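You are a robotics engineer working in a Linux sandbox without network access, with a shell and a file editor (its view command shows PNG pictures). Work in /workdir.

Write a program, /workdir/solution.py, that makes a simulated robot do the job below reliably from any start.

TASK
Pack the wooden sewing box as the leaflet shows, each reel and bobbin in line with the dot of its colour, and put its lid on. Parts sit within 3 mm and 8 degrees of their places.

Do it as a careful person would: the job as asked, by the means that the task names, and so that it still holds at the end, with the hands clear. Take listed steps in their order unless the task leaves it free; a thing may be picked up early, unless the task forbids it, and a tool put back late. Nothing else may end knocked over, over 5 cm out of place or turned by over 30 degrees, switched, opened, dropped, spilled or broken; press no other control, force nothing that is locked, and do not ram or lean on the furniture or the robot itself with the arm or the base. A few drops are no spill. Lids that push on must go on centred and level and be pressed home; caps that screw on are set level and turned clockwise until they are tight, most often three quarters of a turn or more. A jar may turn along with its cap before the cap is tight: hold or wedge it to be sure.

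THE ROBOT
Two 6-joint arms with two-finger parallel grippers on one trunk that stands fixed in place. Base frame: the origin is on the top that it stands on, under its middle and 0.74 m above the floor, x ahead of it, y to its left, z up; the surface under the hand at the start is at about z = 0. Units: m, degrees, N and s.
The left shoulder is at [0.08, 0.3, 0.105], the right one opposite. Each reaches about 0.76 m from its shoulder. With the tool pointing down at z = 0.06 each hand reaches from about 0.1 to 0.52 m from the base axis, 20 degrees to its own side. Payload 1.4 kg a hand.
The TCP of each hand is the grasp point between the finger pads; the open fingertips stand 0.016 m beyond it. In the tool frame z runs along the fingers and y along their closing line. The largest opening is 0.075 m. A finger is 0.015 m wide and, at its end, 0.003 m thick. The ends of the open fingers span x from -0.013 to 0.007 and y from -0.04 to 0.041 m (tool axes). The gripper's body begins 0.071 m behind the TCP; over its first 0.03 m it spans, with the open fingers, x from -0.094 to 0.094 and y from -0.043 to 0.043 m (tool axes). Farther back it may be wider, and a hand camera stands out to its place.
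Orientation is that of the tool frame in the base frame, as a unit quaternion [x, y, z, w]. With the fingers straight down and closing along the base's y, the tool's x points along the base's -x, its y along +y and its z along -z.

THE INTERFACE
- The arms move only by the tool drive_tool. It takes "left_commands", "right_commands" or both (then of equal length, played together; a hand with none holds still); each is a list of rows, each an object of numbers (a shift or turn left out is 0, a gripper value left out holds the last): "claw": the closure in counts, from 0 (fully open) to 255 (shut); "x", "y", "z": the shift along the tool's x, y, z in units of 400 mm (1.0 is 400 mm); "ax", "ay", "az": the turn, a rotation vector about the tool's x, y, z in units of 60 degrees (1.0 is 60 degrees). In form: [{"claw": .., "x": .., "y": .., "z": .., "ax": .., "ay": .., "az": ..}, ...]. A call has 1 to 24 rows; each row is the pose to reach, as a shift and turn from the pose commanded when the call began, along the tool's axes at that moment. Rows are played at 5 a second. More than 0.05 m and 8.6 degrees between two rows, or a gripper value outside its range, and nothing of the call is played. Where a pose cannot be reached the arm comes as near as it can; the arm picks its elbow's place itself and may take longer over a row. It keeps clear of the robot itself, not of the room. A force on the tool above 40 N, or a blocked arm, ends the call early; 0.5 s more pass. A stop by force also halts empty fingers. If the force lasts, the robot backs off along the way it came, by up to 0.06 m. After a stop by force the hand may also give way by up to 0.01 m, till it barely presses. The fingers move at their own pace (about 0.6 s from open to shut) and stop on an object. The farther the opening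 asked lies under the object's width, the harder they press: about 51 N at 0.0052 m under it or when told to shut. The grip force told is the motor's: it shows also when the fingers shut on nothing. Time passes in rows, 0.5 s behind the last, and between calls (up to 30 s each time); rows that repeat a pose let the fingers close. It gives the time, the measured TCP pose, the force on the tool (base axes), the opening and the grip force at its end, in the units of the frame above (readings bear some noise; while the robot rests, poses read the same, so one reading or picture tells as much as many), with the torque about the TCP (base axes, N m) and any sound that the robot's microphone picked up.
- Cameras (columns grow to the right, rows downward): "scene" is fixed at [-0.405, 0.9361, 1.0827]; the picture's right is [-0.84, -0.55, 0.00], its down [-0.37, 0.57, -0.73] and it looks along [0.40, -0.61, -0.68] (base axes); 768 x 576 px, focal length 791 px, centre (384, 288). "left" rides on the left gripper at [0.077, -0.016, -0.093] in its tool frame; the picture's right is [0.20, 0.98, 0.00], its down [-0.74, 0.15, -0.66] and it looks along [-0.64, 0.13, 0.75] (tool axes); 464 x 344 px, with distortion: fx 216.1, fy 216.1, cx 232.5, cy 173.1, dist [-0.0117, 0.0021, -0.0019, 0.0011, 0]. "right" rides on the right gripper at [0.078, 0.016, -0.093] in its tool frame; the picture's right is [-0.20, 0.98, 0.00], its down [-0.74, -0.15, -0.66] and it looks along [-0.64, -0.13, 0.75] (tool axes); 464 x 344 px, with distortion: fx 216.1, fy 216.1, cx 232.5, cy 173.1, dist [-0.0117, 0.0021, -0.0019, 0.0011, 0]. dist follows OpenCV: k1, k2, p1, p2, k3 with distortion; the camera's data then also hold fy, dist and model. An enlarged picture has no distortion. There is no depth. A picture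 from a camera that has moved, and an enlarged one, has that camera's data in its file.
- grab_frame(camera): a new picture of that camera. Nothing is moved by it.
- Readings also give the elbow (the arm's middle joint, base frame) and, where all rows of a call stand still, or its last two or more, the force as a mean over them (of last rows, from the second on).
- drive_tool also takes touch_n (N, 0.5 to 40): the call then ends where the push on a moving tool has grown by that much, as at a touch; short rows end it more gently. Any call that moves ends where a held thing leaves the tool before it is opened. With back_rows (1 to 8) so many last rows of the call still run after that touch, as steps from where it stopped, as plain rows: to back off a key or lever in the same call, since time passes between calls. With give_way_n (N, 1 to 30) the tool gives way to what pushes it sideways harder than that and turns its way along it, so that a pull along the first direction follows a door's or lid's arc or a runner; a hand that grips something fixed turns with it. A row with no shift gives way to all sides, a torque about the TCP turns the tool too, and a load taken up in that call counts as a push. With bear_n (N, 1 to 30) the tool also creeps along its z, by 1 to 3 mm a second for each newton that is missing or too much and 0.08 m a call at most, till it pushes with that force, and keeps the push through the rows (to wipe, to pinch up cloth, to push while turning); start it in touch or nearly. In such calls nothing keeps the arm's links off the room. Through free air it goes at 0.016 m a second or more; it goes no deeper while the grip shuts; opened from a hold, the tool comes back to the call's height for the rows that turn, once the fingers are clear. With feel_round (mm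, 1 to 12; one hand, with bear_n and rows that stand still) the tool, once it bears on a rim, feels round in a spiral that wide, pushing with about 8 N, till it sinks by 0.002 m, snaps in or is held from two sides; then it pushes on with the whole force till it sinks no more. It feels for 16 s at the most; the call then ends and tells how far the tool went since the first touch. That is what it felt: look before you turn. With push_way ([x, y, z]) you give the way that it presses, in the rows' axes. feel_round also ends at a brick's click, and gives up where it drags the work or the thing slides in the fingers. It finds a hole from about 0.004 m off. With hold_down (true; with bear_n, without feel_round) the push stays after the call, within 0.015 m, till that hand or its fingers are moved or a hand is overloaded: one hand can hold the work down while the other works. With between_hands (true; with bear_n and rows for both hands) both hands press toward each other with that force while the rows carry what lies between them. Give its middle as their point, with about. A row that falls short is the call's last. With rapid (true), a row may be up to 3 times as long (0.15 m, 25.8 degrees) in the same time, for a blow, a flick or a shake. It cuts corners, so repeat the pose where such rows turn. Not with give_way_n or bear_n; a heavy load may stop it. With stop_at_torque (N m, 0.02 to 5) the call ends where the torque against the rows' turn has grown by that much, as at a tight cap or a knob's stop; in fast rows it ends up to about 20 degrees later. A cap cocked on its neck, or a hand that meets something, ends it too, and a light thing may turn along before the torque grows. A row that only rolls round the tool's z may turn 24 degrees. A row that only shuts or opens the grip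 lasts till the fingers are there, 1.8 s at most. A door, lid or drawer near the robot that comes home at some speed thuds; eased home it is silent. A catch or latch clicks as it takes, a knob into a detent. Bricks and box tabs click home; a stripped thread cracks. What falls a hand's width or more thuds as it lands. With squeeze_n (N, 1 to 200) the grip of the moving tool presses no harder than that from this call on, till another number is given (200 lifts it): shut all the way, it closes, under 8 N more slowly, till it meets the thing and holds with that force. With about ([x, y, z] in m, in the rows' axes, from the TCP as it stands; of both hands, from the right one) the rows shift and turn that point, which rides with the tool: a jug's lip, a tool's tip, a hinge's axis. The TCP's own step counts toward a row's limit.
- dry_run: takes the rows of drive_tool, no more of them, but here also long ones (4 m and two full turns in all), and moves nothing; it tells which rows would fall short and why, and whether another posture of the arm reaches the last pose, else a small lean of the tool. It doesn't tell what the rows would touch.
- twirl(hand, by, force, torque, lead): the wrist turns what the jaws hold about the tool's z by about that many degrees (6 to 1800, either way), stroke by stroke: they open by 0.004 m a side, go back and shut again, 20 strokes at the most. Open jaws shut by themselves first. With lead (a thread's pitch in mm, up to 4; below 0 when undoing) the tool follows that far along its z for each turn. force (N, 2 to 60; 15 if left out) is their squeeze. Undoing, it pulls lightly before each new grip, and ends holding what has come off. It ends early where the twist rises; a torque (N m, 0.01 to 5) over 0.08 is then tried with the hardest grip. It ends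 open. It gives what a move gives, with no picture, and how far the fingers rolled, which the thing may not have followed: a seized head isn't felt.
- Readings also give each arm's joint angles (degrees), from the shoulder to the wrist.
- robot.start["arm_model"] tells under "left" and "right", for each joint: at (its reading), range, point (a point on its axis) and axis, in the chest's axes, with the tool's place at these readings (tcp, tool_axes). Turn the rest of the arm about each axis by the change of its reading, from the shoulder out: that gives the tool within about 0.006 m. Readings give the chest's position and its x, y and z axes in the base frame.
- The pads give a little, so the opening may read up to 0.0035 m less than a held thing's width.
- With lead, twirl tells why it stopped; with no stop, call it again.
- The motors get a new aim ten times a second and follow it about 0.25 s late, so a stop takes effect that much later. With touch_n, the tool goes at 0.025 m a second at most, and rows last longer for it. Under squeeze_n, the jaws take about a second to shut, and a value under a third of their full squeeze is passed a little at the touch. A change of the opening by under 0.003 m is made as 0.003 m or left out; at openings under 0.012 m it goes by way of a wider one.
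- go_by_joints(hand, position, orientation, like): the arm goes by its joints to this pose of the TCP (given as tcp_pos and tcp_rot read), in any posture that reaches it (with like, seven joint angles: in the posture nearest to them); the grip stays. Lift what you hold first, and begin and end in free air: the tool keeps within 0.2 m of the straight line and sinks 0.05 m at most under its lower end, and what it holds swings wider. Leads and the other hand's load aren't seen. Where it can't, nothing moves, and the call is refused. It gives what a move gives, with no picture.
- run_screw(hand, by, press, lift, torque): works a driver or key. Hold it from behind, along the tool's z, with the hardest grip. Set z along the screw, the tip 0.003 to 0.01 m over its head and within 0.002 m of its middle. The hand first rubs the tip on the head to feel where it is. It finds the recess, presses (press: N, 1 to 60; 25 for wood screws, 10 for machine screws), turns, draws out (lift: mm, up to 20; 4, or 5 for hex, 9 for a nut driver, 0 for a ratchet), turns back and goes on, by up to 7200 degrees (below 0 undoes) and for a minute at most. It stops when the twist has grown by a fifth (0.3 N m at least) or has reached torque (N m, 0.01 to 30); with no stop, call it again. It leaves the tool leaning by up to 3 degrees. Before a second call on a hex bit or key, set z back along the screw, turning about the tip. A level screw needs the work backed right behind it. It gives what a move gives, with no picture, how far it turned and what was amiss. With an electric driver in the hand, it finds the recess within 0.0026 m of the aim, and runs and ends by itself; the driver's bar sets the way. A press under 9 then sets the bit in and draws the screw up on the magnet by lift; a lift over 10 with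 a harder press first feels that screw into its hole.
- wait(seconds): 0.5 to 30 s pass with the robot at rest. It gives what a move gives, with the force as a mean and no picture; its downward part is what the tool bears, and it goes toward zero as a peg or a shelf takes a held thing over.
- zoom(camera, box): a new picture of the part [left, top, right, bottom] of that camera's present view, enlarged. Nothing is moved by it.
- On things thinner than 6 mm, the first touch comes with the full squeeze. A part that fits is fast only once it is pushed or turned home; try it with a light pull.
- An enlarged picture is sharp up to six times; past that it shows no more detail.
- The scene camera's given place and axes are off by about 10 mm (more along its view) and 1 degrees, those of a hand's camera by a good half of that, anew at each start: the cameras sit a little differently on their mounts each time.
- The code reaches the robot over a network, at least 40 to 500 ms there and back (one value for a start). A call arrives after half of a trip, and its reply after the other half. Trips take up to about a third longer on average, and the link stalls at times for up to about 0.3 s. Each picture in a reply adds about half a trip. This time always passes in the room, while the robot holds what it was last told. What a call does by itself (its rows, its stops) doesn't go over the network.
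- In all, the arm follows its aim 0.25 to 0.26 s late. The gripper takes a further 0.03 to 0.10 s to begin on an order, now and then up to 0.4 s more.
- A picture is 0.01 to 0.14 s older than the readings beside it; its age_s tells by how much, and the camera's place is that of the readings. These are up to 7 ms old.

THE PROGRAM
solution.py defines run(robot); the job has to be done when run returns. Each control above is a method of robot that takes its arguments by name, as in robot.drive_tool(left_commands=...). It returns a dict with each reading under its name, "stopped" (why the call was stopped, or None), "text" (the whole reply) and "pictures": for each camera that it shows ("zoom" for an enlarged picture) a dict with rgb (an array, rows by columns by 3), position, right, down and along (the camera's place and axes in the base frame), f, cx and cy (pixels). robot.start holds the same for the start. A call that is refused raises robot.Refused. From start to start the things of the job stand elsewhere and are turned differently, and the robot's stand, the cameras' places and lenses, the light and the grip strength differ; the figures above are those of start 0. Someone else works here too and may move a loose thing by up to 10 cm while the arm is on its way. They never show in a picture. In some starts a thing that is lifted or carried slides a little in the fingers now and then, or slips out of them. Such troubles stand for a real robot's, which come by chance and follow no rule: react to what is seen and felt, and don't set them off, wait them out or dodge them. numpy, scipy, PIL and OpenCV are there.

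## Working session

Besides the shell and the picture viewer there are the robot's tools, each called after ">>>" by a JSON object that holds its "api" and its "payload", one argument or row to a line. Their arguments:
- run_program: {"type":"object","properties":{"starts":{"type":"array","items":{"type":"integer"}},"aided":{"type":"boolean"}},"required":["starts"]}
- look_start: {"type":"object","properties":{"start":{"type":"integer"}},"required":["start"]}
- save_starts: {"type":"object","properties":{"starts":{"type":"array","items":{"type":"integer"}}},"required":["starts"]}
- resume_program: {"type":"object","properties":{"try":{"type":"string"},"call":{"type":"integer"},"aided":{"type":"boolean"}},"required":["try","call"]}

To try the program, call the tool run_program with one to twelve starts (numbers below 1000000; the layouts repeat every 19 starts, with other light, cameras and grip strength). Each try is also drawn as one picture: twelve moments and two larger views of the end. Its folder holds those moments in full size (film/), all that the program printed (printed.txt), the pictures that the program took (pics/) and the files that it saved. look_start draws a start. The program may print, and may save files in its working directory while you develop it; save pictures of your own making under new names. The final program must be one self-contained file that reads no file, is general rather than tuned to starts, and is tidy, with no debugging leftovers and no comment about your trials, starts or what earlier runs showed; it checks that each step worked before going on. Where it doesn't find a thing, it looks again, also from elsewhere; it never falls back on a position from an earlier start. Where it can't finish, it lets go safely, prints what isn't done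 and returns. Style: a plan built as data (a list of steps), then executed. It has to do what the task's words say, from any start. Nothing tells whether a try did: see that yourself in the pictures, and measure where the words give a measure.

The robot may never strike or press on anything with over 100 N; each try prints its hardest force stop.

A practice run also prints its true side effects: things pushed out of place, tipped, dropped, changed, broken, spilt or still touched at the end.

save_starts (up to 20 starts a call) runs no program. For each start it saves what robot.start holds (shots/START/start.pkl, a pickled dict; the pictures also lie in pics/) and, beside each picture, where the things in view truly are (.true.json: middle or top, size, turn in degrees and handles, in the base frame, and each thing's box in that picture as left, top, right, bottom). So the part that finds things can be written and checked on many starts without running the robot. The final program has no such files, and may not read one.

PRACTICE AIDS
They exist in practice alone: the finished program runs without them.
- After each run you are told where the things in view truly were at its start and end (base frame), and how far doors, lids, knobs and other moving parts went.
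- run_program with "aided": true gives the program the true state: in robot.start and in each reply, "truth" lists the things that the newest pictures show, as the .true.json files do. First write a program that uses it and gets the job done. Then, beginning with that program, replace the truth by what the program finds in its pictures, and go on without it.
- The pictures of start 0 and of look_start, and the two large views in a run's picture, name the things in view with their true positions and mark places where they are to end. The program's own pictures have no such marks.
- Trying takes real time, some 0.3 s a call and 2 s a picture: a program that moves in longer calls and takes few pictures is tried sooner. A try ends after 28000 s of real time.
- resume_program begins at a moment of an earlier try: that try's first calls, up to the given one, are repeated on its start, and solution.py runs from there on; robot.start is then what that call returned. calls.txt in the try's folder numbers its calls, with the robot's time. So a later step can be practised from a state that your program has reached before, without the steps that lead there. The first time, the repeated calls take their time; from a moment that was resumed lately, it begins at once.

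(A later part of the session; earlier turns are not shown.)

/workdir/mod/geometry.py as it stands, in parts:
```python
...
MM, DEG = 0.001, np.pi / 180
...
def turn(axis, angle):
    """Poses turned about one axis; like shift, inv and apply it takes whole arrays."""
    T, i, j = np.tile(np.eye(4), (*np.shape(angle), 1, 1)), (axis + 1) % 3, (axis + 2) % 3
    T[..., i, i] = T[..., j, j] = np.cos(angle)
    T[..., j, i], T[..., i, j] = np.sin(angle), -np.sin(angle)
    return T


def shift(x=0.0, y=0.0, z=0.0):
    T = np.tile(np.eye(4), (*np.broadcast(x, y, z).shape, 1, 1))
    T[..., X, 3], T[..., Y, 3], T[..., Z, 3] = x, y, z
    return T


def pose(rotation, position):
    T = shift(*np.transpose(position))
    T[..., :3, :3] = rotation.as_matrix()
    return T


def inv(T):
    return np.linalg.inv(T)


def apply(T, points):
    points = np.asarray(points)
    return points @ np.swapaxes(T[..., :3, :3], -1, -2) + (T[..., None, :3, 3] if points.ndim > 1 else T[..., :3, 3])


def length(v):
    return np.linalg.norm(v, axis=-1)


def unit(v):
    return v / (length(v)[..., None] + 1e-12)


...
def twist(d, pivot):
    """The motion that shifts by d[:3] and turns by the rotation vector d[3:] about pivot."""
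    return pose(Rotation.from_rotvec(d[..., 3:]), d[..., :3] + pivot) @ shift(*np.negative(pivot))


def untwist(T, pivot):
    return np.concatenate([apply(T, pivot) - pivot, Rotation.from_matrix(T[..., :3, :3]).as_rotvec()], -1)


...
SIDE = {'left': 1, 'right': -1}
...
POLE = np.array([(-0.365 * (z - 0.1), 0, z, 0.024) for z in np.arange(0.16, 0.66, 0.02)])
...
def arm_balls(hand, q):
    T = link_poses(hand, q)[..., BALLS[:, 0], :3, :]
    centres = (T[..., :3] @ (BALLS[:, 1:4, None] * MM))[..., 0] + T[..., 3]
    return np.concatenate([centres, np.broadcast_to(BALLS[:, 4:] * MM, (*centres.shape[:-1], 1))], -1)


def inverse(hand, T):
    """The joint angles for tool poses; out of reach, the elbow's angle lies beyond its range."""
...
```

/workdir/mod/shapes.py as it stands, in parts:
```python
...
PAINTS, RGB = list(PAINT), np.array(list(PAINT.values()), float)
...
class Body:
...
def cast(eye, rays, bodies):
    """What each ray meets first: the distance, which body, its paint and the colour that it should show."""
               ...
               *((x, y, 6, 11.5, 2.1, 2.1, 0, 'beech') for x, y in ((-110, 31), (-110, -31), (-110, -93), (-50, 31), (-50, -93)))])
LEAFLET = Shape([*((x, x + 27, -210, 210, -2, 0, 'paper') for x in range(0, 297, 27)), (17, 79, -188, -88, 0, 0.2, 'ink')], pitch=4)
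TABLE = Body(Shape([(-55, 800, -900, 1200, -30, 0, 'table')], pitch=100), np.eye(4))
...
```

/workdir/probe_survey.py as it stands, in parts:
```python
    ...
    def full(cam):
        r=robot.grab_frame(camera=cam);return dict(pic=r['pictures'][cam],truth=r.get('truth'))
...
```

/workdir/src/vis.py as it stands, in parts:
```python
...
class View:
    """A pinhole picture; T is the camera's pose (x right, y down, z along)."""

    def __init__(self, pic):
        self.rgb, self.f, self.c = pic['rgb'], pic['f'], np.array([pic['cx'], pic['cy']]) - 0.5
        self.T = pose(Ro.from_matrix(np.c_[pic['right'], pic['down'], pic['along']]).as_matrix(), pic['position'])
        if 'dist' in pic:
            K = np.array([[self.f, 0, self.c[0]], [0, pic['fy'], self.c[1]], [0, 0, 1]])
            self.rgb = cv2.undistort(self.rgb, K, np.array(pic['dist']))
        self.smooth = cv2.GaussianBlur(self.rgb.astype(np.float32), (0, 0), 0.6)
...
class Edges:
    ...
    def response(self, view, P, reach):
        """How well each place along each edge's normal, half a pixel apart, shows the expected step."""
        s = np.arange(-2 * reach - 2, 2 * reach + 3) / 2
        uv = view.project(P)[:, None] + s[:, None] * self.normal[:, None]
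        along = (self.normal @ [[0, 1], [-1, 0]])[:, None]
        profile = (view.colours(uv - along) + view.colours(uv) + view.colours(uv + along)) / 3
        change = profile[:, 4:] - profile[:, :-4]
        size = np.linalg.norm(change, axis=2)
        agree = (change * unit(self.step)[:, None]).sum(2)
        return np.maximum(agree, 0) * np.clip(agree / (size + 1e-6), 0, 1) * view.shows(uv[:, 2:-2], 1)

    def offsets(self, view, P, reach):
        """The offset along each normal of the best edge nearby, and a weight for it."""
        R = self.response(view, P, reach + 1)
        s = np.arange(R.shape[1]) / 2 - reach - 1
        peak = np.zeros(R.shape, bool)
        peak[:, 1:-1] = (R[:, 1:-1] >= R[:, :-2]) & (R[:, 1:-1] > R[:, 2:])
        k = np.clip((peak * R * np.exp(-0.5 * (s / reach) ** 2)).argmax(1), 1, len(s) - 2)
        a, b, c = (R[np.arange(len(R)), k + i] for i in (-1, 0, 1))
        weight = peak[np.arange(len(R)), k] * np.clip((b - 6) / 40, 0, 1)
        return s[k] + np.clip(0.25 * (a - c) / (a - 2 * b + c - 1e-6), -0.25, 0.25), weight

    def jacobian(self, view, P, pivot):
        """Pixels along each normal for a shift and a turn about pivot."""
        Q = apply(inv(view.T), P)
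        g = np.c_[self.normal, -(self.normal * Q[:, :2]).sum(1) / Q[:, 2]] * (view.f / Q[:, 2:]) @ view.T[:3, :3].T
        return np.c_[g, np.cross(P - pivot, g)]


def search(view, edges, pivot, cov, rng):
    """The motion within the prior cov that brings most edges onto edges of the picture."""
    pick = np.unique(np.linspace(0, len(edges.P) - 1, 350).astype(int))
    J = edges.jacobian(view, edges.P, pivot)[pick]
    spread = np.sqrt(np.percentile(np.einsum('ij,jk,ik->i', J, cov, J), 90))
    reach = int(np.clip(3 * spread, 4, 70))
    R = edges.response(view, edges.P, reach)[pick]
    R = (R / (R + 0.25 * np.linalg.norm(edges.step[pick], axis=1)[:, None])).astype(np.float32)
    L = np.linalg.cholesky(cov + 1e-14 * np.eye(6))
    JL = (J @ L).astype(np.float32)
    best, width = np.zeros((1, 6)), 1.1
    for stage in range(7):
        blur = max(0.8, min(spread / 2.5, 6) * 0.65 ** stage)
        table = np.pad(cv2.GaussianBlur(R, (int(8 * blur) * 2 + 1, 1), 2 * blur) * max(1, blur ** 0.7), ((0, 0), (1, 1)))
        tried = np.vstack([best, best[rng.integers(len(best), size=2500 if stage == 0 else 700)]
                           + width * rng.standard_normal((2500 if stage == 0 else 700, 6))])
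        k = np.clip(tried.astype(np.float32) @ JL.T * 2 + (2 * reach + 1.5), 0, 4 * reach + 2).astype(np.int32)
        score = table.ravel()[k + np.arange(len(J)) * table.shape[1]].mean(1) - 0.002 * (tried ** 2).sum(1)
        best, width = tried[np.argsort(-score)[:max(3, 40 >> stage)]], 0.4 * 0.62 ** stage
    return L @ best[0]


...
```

View /workdir/v/a.png

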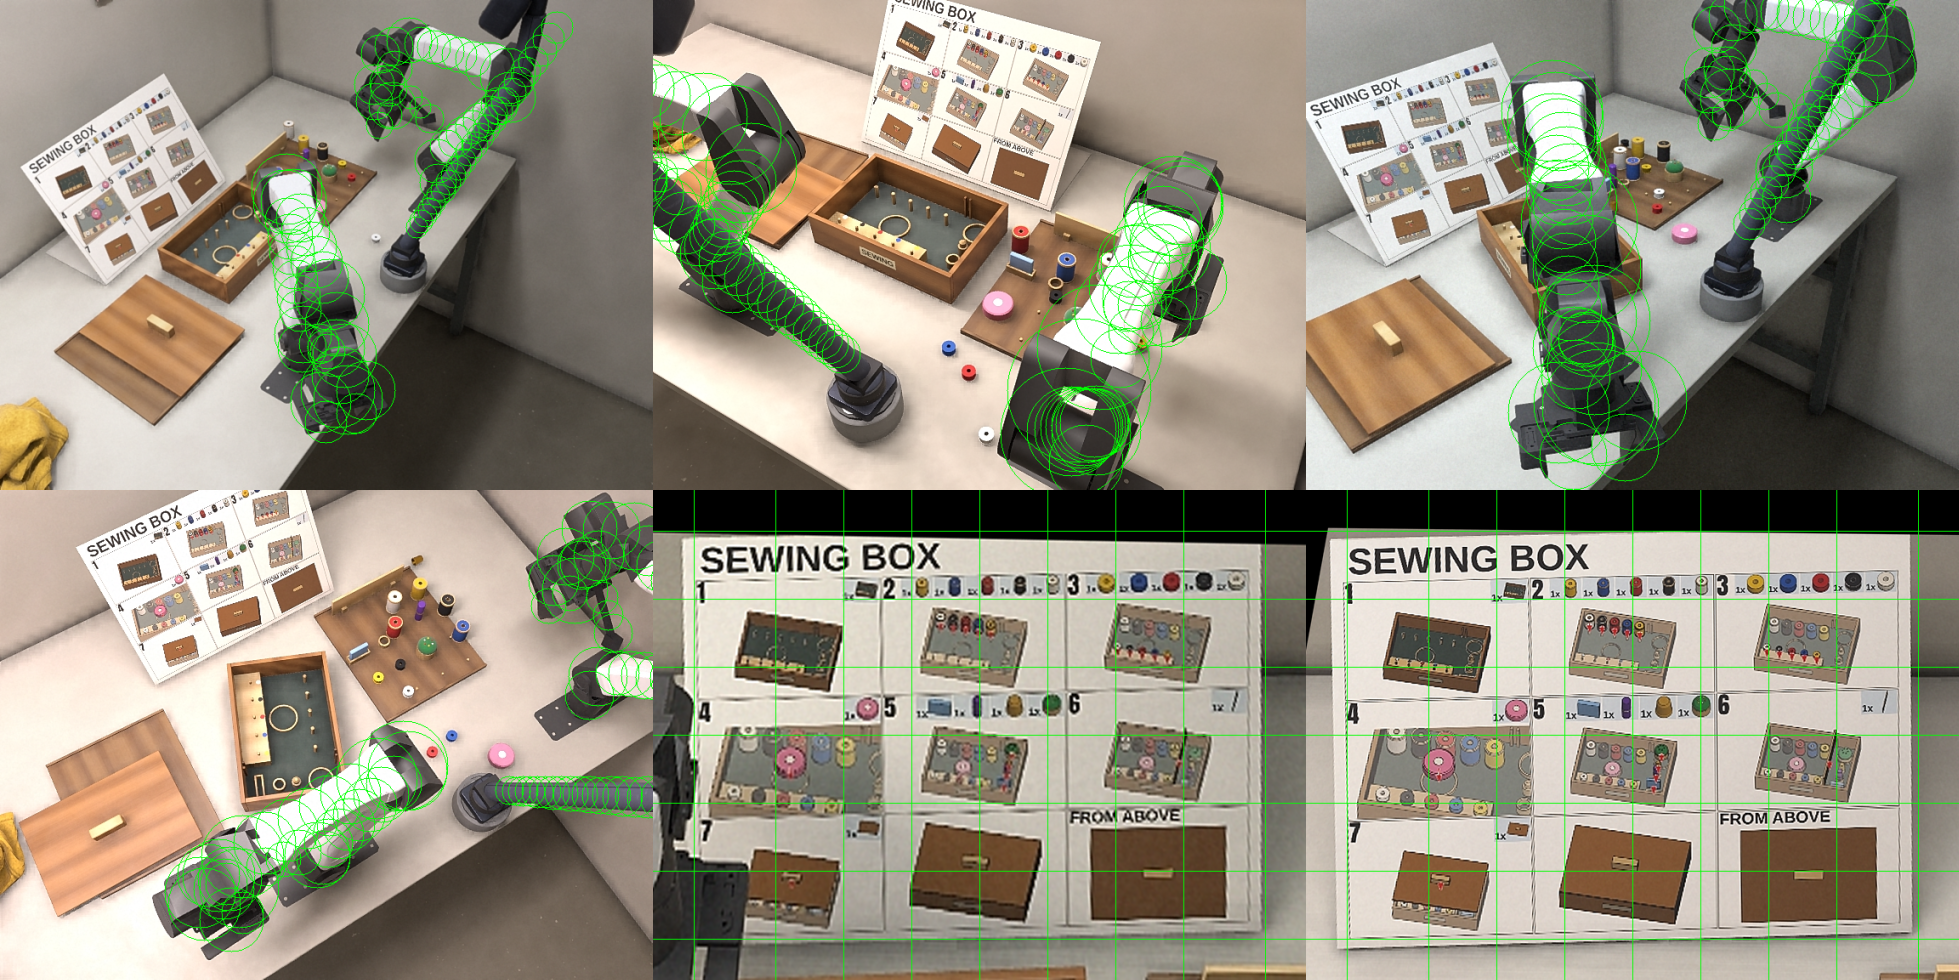

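```bash
cd /workdir && python - <<'E'
s=open('mod/geometry.py').read()
a=s.index("BALLS = ");b=s.index("POLE =")
s=s[:a]+'''BALLS = np.array([(0, 0, 0, -70, 48), (0, 12, 0, -10, 55), *((1, 0, 0, z, 40) for z in range(50, 240, 30)), (1, 0, 0, 264, 62),
                  (2, 10, 0, 45, 64), (2, 55, 0, 55, 58), *((2, x, 0, 60, 38) for x in range(95, 220, 30)), (2, 245, 0, 60, 52),
                  (3, 35, 0, 40, 48), (3, 74, 0, 60, 46), (4, 10, 0, 0, 42), (5, 55, 0, 0, 42), (6, -44, 0, -80, 55),
                  *((6, x, y, -68, 32) for x in (-72, -38, -4) for y in (-45, 45)), (6, -10, 27, -20, 38), (6, -10, -27, -20, 38),
                  (6, 20, 0, -118, 28), (6, 52, 0, -110, 26), (6, 83, 0, -100, 34)])
'''+s[b:]
open('mod/geometry.py','w').write(s)
s=open('mod/shapes.py').read()
s=s.replace("(17, 79, -188, -88, 0, 0.2, 'ink')","(14, 81, -186, -86, 0, 0.2, 'ink')")
open('mod/shapes.py','w').write(s)
E
cat > mod/vision.py <<'E'
from shapes import *

# ---------------------------------------------------------------- pictures

# What a paint may look like in any light: ramps of hue (degrees), saturation and brightness (1 is a well lit table).
ANY = (-1, -1, 9, 9)
LOOKS = dict(red=((340, 350, 369, 377), (0.12, 0.3, 9, 9), ANY), pink=((275, 300, 348, 358), (0.06, 0.16, 0.52, 0.62), (0.2, 0.3, 9, 9)),
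             yellow=((37, 42, 64, 75), (0.3, 0.55, 9, 9), ANY), brass=((24, 31, 50, 58), (0.56, 0.72, 9, 9), (0.1, 0.2, 9, 9)),
             gold=((30, 37, 58, 66), (0.25, 0.5, 9, 9), ANY), blue=((210, 219, 235, 247), (0.13, 0.4, 9, 9), (0.08, 0.15, 9, 9)),
             chalk=((185, 203, 224, 234), (0.1, 0.2, 0.42, 0.55), (0.3, 0.4, 9, 9)), green=((100, 120, 150, 163), (0.15, 0.33, 9, 9), ANY),
             purple=((245, 257, 290, 305), (0.2, 0.38, 9, 9), ANY), beech=((20, 28, 44, 54), (0.12, 0.25, 0.62, 0.74), (0.15, 0.3, 9, 9)),
             black=(None, (-1, -1, 0.2, 0.4), (-1, -1, 0.36, 0.52)), white=(None, (-1, -1, 0.16, 0.28), (0.25, 0.4, 9, 9)),
             bore=(None, ANY, (-1, -1, 0.4, 0.65)), wood=((8, 17, 42, 50), (0.12, 0.25, 9, 9), ANY))


def ramp(x, limits):
    a, b, c, d = limits
    return np.clip(np.minimum((x - a) / (b - a + 1e-6), (d - x) / (d - c + 1e-6)), 0, 1)


def camera_pose(picture):
    return pose(Rotation.from_matrix(np.c_[picture['right'], picture['down'], picture['along']]), picture['position'])


def white_balance(rgb):
    """Channel gains that make the light, nearly grey parts of a picture grey."""
    pixels, gain = rgb[::4, ::4].reshape(-1, 3).astype(float), np.ones(3)
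    pixels = pixels[(pixels.max(1) < 250) & (pixels.min(1) > 90)]
    for limit in (0.25, 0.12, 0.08):
        grey = pixels[np.ptp(pixels * gain, axis=1) < limit * (pixels * gain).max(1)]
        if len(grey) > 50:
            gain = np.median(grey, 0).mean() / np.median(grey, 0)
    return gain


def sample(image, uv):
    flat = np.asarray(uv, np.float32).reshape(-1, 2)
    grid = np.vstack([flat, np.zeros((256 - len(flat) % 256, 2), np.float32)]).reshape(-1, 256, 2)
    out = cv2.remap(image, grid, None, cv2.INTER_LINEAR, borderMode=cv2.BORDER_REPLICATE)
    return out.reshape(-1, *image.shape[2:])[:len(flat)].reshape(*np.shape(uv)[:-1], *image.shape[2:])


class View:
    """A pinhole picture; T is the camera's pose (x right, y down, z along)."""

    def __init__(self, picture, gain):
        rgb, self.f, self.c = picture['rgb'], picture['f'], np.array([picture['cx'], picture['cy']]) - 0.5
        if 'dist' in picture:
            rgb = cv2.undistort(rgb, np.array([[self.f, 0, self.c[0]], [0, picture['fy'], self.c[1]], [0, 0, 1]]), np.array(picture['dist']))
        self.rgb = cv2.GaussianBlur(np.minimum(rgb * gain, 255 * gain.min()).astype(np.float32), (0, 0), 0.6)
        self.T, self.size = camera_pose(picture), np.array(rgb.shape[1::-1])
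        self.hidden, self.maps = np.zeros(rgb.shape[:2], np.uint8), {}

    @property
    def eye(self):
        return self.T[:3, 3]

    @functools.cached_property
    def hsv(self):
        bright = max(np.percentile(self.rgb[::6, ::6].max(2), 90), 150)
        return cv2.split(cv2.cvtColor(self.rgb / np.float32(bright), cv2.COLOR_RGB2HSV))

    def likeness(self, paint):
        """How much each pixel looks like a paint, from 0 to 1."""
        if paint not in self.maps:
            (hue, saturation, value), (hues, saturations, values) = self.hsv, LOOKS[paint]
            self.maps[paint] = ramp(saturation, saturations) * ramp(value, values)
            if hues:
                self.maps[paint] *= ramp(np.where(hue < hues[0], hue + 360, hue), hues)
        return self.maps[paint]

    def project(self, points):
        Q = (points - self.eye) @ self.T[:3, :3]
        return Q[..., :2] / np.maximum(Q[..., 2:], MM) * self.f + self.c

    def rays(self, uv):
        return unit(np.concatenate([(uv - self.c) / self.f, np.ones((*uv.shape[:-1], 1))], -1)) @ self.T[:3, :3].T

    def pixels_per_metre(self, point):
        return self.f / max((point - self.eye) @ self.T[:3, Z], 0.02)

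    def shows(self, uv, rim=3):
        u = np.clip(np.round(uv), 0, self.size - 1).astype(int)
        return ((uv > rim) & (uv < self.size - 1 - rim)).all(-1) & (self.hidden[u[..., 1], u[..., 0]] == 0)

    def hide(self, balls):
        for ball in balls[(balls[:, :3] - self.eye) @ self.T[:3, Z] > balls[:, 3]]:
            centre = np.clip(self.project(ball[:3]), -2e4, 2e4).astype(int).tolist()
            cv2.circle(self.hidden, centre, int(ball[3] * self.pixels_per_metre(ball[:3])), 1, -1)

    def rectified(self, image, area, height, step):
        """An image as seen from above, for things at one height; rows run along x, columns along y."""
        x, y = np.meshgrid(np.arange(*area[0], step), np.arange(*area[1], step), indexing='ij')
        points = np.dstack([x, y, np.full(x.shape, height)])
        uv = self.project(points)
        return sample(image, uv), self.shows(uv), points


class Edges:
    """The edges of some bodies that a view should show, with the step in colour across them."""

    def __init__(self, view, bodies, others, most=2400):
        points, ways = zip(*(body.shape.edges(apply(inv(body.T), view.eye)) for body in bodies))
        P = np.vstack([apply(body.T, p) for body, p in zip(bodies, points)])
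        ways = np.vstack([w @ body.T[:3, :3].T for body, w in zip(bodies, ways)])
        uv, far = view.project(P), length(P - view.eye)
        ways = view.project(P + 1e-4 * ways) - uv
        index = np.flatnonzero(view.shows(uv) & (length(ways) * far > 2e-5 * view.f))
        if len(index) > most:
            index = index[np.linspace(0, len(index) - 1, most).astype(int)]
        normal, far = unit(ways[index]) @ [[0, 1], [-1, 0]], far[index]
        probes = uv[index] + np.array([-1.5, -0.15, 0.15, 1.5])[:, None, None] * normal
        depth, _, _, colour = cast(view.eye, view.rays(probes).reshape(-1, 3), [*bodies, *others])
        depth, colour = depth.reshape(4, -1), colour.reshape(4, -1, 3)
        change = length(np.diff(colour, axis=0))
        good = (change[1] > 30) & (change[0] + change[2] < 0.3 * change[1]) & (np.abs(depth[1:3].min(0) - far) < 1.5 * MM + 3 * far / view.f)
        self.index, self.P, self.normal, self.step = index[good], P[index[good]], normal[good], (colour[3] - colour[0])[good]

    def response(self, view, P, reach):
        """How well each place along each edge's normal, half a pixel apart, shows the expected step."""
        uv = view.project(P)[:, None] + np.arange(-2 * reach - 2, 2 * reach + 3)[:, None] / 2 * self.normal[:, None]
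        along = (self.normal @ [[0, 1], [-1, 0]])[:, None]
        profile = sum(sample(view.rgb, uv + k * along) for k in (-1, 0, 1)) / 3
        change = profile[:, 4:] - profile[:, :-4]
        agree = np.maximum((change * unit(self.step)[:, None]).sum(2), 0)
        return agree ** 2 / (length(change) + 1e-6) * view.shows(uv[:, 2:-2], 1)

    def offsets(self, view, P, reach):
        """The offset along each normal of the best edge nearby, and a weight for it."""
        R = self.response(view, P, reach + 1)
        s, each = np.arange(R.shape[1]) / 2 - reach - 1, np.arange(len(R))
        peak = np.pad((R[:, 1:-1] >= R[:, :-2]) & (R[:, 1:-1] > R[:, 2:]), ((0, 0), (1, 1)))
        k = np.clip((peak * R * np.exp(-0.5 * (s / reach) ** 2)).argmax(1), 1, len(s) - 2)
        a, b, c = (R[each, k + i] for i in (-1, 0, 1))
        return s[k] + np.clip(0.25 * (a - c) / (a - 2 * b + c - 1e-6), -0.25, 0.25), peak[each, k] * np.clip((b - 5) / 35, 0, 1)

    def jacobian(self, view, P, pivot):
        """Pixels along each normal for a shift and a turn about pivot."""
        Q = (P - view.eye) @ view.T[:3, :3]
        g = np.c_[self.normal, -(self.normal * Q[:, :2]).sum(1) / Q[:, Z]] * (view.f / Q[:, 2:]) @ view.T[:3, :3].T
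        return np.c_[g, np.cross(P - pivot, g)]


def best_twist(score, cov, first, later, stages):
    """A random search, ever narrower, for the twist with the best score(twists, stage) under a Gaussian prior."""
    rng, root, best = np.random.default_rng(0), np.linalg.cholesky(cov + 1e-14 * np.eye(6)), np.zeros((1, 6))
    for stage in range(stages):
        n, width = (later, 0.65 * 0.62 ** stage) if stage else (first, 1.1)
        tried = np.vstack([best, best[rng.integers(len(best), size=n)] + width * rng.standard_normal((n, 6))])
        merit = score(tried @ root.T, stage) - 0.002 * (tried ** 2).sum(1)
        best = tried[np.argsort(-merit)[:max(3, later // 16 >> stage)]]
    return root @ best[0]


class Fit:
    """Moves bodies, all as one, onto their edges in a view, under a Gaussian prior cov on a twist about pivot.
    info and pull are what the picture tells of that twist; score is the share of the edges that it shows."""

    def __init__(self, view, bodies, others, pivot, cov):
        d, prior = np.zeros(6), np.linalg.inv(cov + 1e-14 * np.eye(6))
        self.motion, self.cov, self.score, self.count = np.eye(4), cov, 0.0, 0
        for reaches in ((), (3, 3, 2), (2, 2, 1.5)):
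            M = twist(d, pivot)
            edges = Edges(view, [Body(b.shape, M @ b.T) for b in bodies], others)
            if len(edges.P) < 12:
                return
            rest = apply(inv(M), edges.P)
            if not reaches:
                d = self.search(view, edges, pivot, cov)
            for reach in reaches:
                P = apply(twist(d, pivot), rest)
                miss, weight = edges.offsets(view, P, int(np.ceil(reach)))
                J, step = edges.jacobian(view, P, pivot + d[:3]), np.zeros(6)
                for _ in range(4):
                    w = weight / (1 + ((miss - J @ step) / (0.3 * reach)) ** 2) ** 2 / 0.6 ** 2
                    self.info = J.T @ (J * w[:, None])
                    step = np.linalg.solve(self.info + prior, J.T @ (w * miss) - prior @ d)
                d = untwist(twist(step, pivot + d[:3]) @ twist(d, pivot), pivot)
        self.motion, self.cov, self.pull = twist(d, pivot), np.linalg.inv(self.info + prior), (self.info + prior) @ d
        self.score, self.count = float(np.mean((weight > 0.1) & (np.abs(miss - J @ step) < 1))), len(miss)

    @staticmethod
    def search(view, edges, pivot, cov):
        pick = np.unique(np.linspace(0, len(edges.P) - 1, 350).astype(int))
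        J = edges.jacobian(view, edges.P, pivot)[pick].astype(np.float32)
        wide = np.sqrt(np.percentile(np.einsum('ij,jk,ik->i', J, cov, J), 90))
        reach = int(np.clip(3 * wide, 4, 70))
        R = edges.response(view, edges.P, reach)[pick]
        R = (R / (R + 0.25 * length(edges.step[pick])[:, None])).astype(np.float32)

        def score(twists, stage):
            blur = max(0.8, min(wide / 2.5, 8) * 0.65 ** stage)
            table = np.pad(cv2.GaussianBlur(R, (int(8 * blur) * 2 + 1, 1), 2 * blur) * max(1, blur ** 0.7), ((0, 0), (1, 1)))
            k = np.clip(twists.astype(np.float32) @ J.T * 2 + (2 * reach + 1.5), 0, 4 * reach + 2).astype(np.int32)
            return table.ravel()[k + np.arange(len(J)) * table.shape[1]].mean(1)

        return best_twist(score, cov, int(np.clip(300 * wide, 400, 4000)), int(np.clip(100 * wide, 150, 700)), 7 if wide > 3 else 4)


class Patch:
    """Points on a body, with the paints that they should show, and points round it that should not show its colour.
    seen is the share of the body that nothing hides."""

    def __init__(self, view, body, others, colour):
        n, reach = 27, 1.3 * body.shape.radius * view.pixels_per_metre(body.centre)
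        uv = view.project(body.centre) + np.dstack(np.meshgrid(*[np.linspace(-reach, reach, n)] * 2)).reshape(-1, 2)
        rays, far = view.rays(uv), length(body.centre - view.eye)
        depth, who, paint, _ = cast(view.eye, rays, [body])
        behind, _, backdrop, _ = cast(view.eye, rays, others)
        on, shown = who == 0, view.shows(uv, 1)
        near = cv2.dilate(on.reshape(n, n).astype(np.uint8), cv2.getStructuringElement(cv2.MORPH_ELLIPSE, (5, 5))).ravel() > 0
        inside = on & shown & (depth < behind + 4 * MM)
        alike = [PAINTS.index(p) for p in {'white': ('white', 'table', 'paper'), 'black': ('black', 'grip', 'felt', 'plate')}.get(colour, (colour,))]
        around = near & ~on & shown & (behind > far - body.shape.radius) & ~np.isin(backdrop, alike)
        self.view, self.body, self.seen = view, body, inside.sum() / max(on.sum(), 1)
        points = view.eye + rays * np.where(on, depth, far)[:, None]
        groups = [(PAINTS[p], points[inside & (paint == p)]) for p in np.unique(paint[inside]) if PAINTS[p] in LOOKS]
        weights = np.array([np.sqrt(len(P)) * (1.6 if name == 'bore' else 1) for name, P in groups])
        self.groups = [(name, P, w / weights.sum()) for (name, P), w in zip(groups, weights)]
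        if around.any():
            self.groups.append((colour, points[around], -0.8 * around.sum() / (near & ~on).sum()))

    def score(self, twists, stage=None):
        M, total = twist(twists, self.body.centre), np.zeros(len(twists))
        for paint, P, weight in self.groups:
            total += weight * sample(self.view.likeness(paint), self.view.project(apply(M, P[::1 + len(P) // 90]))).mean(1)
        return total

    def search(self, cov):
        return twist(best_twist(self.score, cov, 400, 150, 5), self.body.centre) @ self.body.T


class Sighting:
    """Where a view shows a body near a guessed pose: first by its colours, then by its edges."""

    def __init__(self, view, body, others, colour, cov):
        self.T, self.cov, self.score, self.match = body.T, cov, 0.0, 0.0
        for narrow in (1, 0.3):
            patch = Patch(view, Body(body.shape, self.T), others, colour)
            self.seen = patch.seen
            if self.seen < 0.1:
                return
            self.T = patch.search(cov * narrow)
        rough = Body(body.shape, self.T)
        fit = Fit(view, [rough], others, rough.centre, cov * 0.3)
        self.T, self.cov, self.fit = fit.motion @ rough.T, fit.cov, fit
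        patch = Patch(view, Body(body.shape, self.T), others, colour)
        self.seen, self.match, self.score = patch.seen, patch.score(np.zeros((1, 6)))[0], fit.score


def blobs(view, colour, radius, height, area, known, most=5):
    """Places where a patch of a colour, about so wide and so high, is not explained by the known bodies."""
    image = view.likeness(colour).copy()
    if colour == 'white':
        value, blur = view.hsv[2], max(3.0, 3 * radius * view.pixels_per_metre(np.r_[np.mean(area, 1), 0]))
        small = cv2.GaussianBlur(cv2.resize(value, None, fx=0.25, fy=0.25, interpolation=cv2.INTER_AREA), (0, 0), blur / 4)
        image *= np.clip(np.abs(value / cv2.resize(small, value.shape[::-1]) - 1) / 0.15, 0, 1)
    for body in known:
        outline = view.project(apply(body.T, np.vstack(body.shape.hulls)))
        cv2.fillConvexPoly(image, cv2.convexHull(np.clip(outline, -2e4, 2e4).astype(np.int32)), 0)
    step = 1.5 * MM
    image, shown, points = view.rectified(image, area, height, step)
    image = cv2.GaussianBlur(image * shown, (0, 0), 0.6 * radius / step) - cv2.GaussianBlur(image * shown, (0, 0), 1.6 * radius / step)
    peaks = (image > 0.08) & shown & (image >= cv2.dilate(image, np.ones((int(1.5 * radius / step) * 2 + 1,) * 2)))
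    return points[peaks][np.argsort(-image[peaks])[:most]]


def rectangles(view, half, height, area, most):
    """The likeliest poses of a wooden rectangle with these half sides that lies level at this height."""
    step = 2.5 * MM
    blur = max(0.5, 0.4 * step * view.pixels_per_metre(np.r_[np.mean(area, 1), 0]))
    image, shown, points = view.rectified(cv2.GaussianBlur(np.dstack([view.rgb, view.likeness('wood')]), (0, 0), blur), area, height, step)
    wood = cv2.dilate(image[..., 3], np.ones((3, 3))) * cv2.erode(shown.astype(np.uint8), np.ones((3, 3)))
    gradient = np.stack([cv2.Sobel(np.log(image[..., :3] + 20), -1, *order) / 8 for order in ((0, 1), (1, 0))], -1)
    gradient = np.take_along_axis(gradient, length(gradient).argmax(2)[..., None, None], 2)[:, :, 0]
    gradient = (gradient * (wood / (length(gradient) + 0.04))[..., None]).astype(np.float32)
    n, middle, found = int(np.hypot(*shown.shape)), np.array(shown.shape) / 2, []
    a, b = np.round(np.array(half) / step).astype(int)
    for yaw in np.arange(0, 180, 2.5) * DEG:
        R = turn(Z, yaw)[:2, :2]
        back = np.c_[R, middle - R @ (n / 2, n / 2)]
        along, across = np.moveaxis(np.abs(cv2.warpAffine(gradient, back[::-1][:, [1, 0, 2]], (n, n), flags=cv2.WARP_INVERSE_MAP | cv2.INTER_LINEAR)
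                                           @ R.astype(np.float32)), 2, 0)
        ends, sides = cv2.blur(np.maximum(along - 2 * across, 0), (2 * b + 1, 2)), cv2.blur(np.maximum(across - 2 * along, 0), (2, 2 * a + 1))
        total = sum(np.roll(np.sqrt(np.abs(line) + 0.02), k * s, axis) for line, k, axis in ((ends, a, 0), (sides, b, 1)) for s in (-1, 1))
        for _ in range(3):
            i, j = np.unravel_index(total.argmax(), total.shape)
            found.append((total[i, j], points[0, 0, :2] + back @ (i - 0.5, j - 0.5, 1) * step, yaw))
            total[max(i - 6, 0):i + 7, max(j - 6, 0):j + 7] = 0
    kept = []
    for _, place, yaw in sorted(found, key=lambda f: -f[0]):
        if all(length(place - p) > 0.015 or abs(np.sin(yaw - w)) > 0.12 for p, w in kept):
            kept.append((place, yaw))
    return [shift(*place) @ turn(Z, yaw) for place, yaw in kept[:most]]
E
cat > dv.py <<'E'
import sys,pickle,json,time,glob; sys.path.insert(0,'/workdir/mod')
from vision import *
from PIL import Image
np.set_printoptions(precision=3,suppress=True,linewidth=170)
def mont(ims,name,cols=2,scale=1.0):
    ims=[np.clip(np.asarray(i),0,255).astype(np.uint8) for i in ims]
    if scale!=1: ims=[cv2.resize(i,None,fx=scale,fy=scale,interpolation=cv2.INTER_AREA if scale<1 else cv2.INTER_CUBIC) for i in ims]
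    h=max(i.shape[0] for i in ims);w=max(i.shape[1] for i in ims)
    W=np.zeros((h*((len(ims)+cols-1)//cols),w*cols,3),np.uint8)
    for k,i in enumerate(ims):
        if i.ndim==2: i=np.dstack([i]*3)
        W[(k//cols)*h:(k//cols)*h+i.shape[0],(k%cols)*w:(k%cols)*w+i.shape[1]]=i[...,:3]
    Image.fromarray(W).save('/workdir/v/'+name+'.png')
def overlay(view,bodies,others=(),k=1,col=(0,255,0),im=None):
    if im is None: im=cv2.resize(np.clip(view.rgb,0,255).astype(np.uint8),None,fx=k,fy=k,interpolation=cv2.INTER_CUBIC)
    for b in bodies:
        e=Edges(view,[b],[o for o in [*bodies,*others] if o is not b])
        for u in view.project(e.P): cv2.circle(im,tuple(np.round(((u+.5)*k-.5)*16).astype(int).tolist()),8,col,-1,cv2.LINE_AA,4)
    return im
def load(path):
    d=json.load(open(path+'.json'));d['rgb']=np.array(Image.open(path+'.png').convert('RGB'));return d
def truth(s):
    th=json.load(open(f'/workdir/shots/{s%19}/pics/000_scene.true.json'))['things']
    b=th[0];c=[t for t in th if 'chalk' in t['name']][0]['centre']
    return shift(*b['centre'][:2])@turn(Z,b['yaw']*DEG),shift(c[0]-.01,c[1]-.093),th
def start(s): return pickle.load(open(f'/workdir/shots/{s}/start.pkl','rb'))
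def read(r,h): return pose(Rotation.from_quat(r[h+'_tcp_rot']),r[h+'_tcp_pos'])
def xyw(T): return np.r_[T[:2,3]*1000,np.degrees(np.arctan2(T[1,0],T[0,0]))].round(1)
E
cat > t.py <<'E'
from dv import *
cam=pickle.load(open('truecam.pkl','rb'))
area=((.05,.62),(-.45,.8))
for s in range(19):
    r=start(s);pic=r['pictures']['scene'];qs={h:inverse(h,read(r,h)) for h in SIDE}
    try: o=pickle.load(open(f'runs/006_start{s}/survey.pkl','rb'));pic=o['scene']['pic'];qs=o['q']
    except Exception: pass
    v=View(pic,white_balance(pic['rgb']));v.T=cam[s];Tb,Tp,th=truth(s)
    v.hide(np.vstack([arm_balls(h,qs[h]) for h in SIDE]+[POLE]))
    t0=time.time();B=rectangles(v,(.138,.095),.068,area,8);t1=time.time();P=rectangles(v,(.14,.12),.006,area,8)
    def rank(C,T):
        d=[length(c[:2,3]-T[:2,3])+.1*abs(np.cross(c[:3,0],T[:3,0])[2]) for c in C];return int(np.argmin(d)),round(min(d)*1000,1)
    print(s,rank(B,Tb),rank(P,Tp),round(t1-t0,2))
E
python t.py
```

```text
0 (2, np.float64(2.5)) (3, np.float64(353.7)) 0.63
1 (0, np.float64(4.2)) (0, np.float64(0.0)) 0.62
2 (0, np.float64(2.2)) (0, np.float64(0.0)) 0.63
3 (1, np.float64(259.8)) (0, np.float64(0.0)) 0.55
4 (0, np.float64(1.9)) (0, np.float64(2.5)) 0.54
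5 (0, np.float64(0.5)) (0, np.float64(5.0)) 0.54
6 (0, np.float64(1.9)) (0, np.float64(2.5)) 0.54
7 (4, np.float64(346.5)) (7, np.float64(520.3)) 0.55
8 (3, np.float64(8.4)) (0, np.float64(2.5)) 0.54
9 (0, np.float64(1.3)) (0, np.float64(0.0)) 0.52
10 (0, np.float64(4.4)) (1, np.float64(5.6)) 0.53
11 (6, np.float64(8.8)) (1, np.float64(5.0)) 0.53
12 (0, np.float64(2.5)) (0, np.float64(5.0)) 0.53
13 (0, np.float64(2.0)) (5, np.float64(310.0)) 0.53
14 (0, np.float64(1.7)) (0, np.float64(3.5)) 0.53
15 (3, np.float64(7.5)) (0, np.float64(2.5)) 0.53
16 (0, np.float64(2.4)) (0, np.float64(2.5)) 0.53
17 (0, np.float64(2.2)) (0, np.float64(5.0)) 0.54
18 (0, np.float64(1.9)) (0, np.float64(2.5)) 0.56
```

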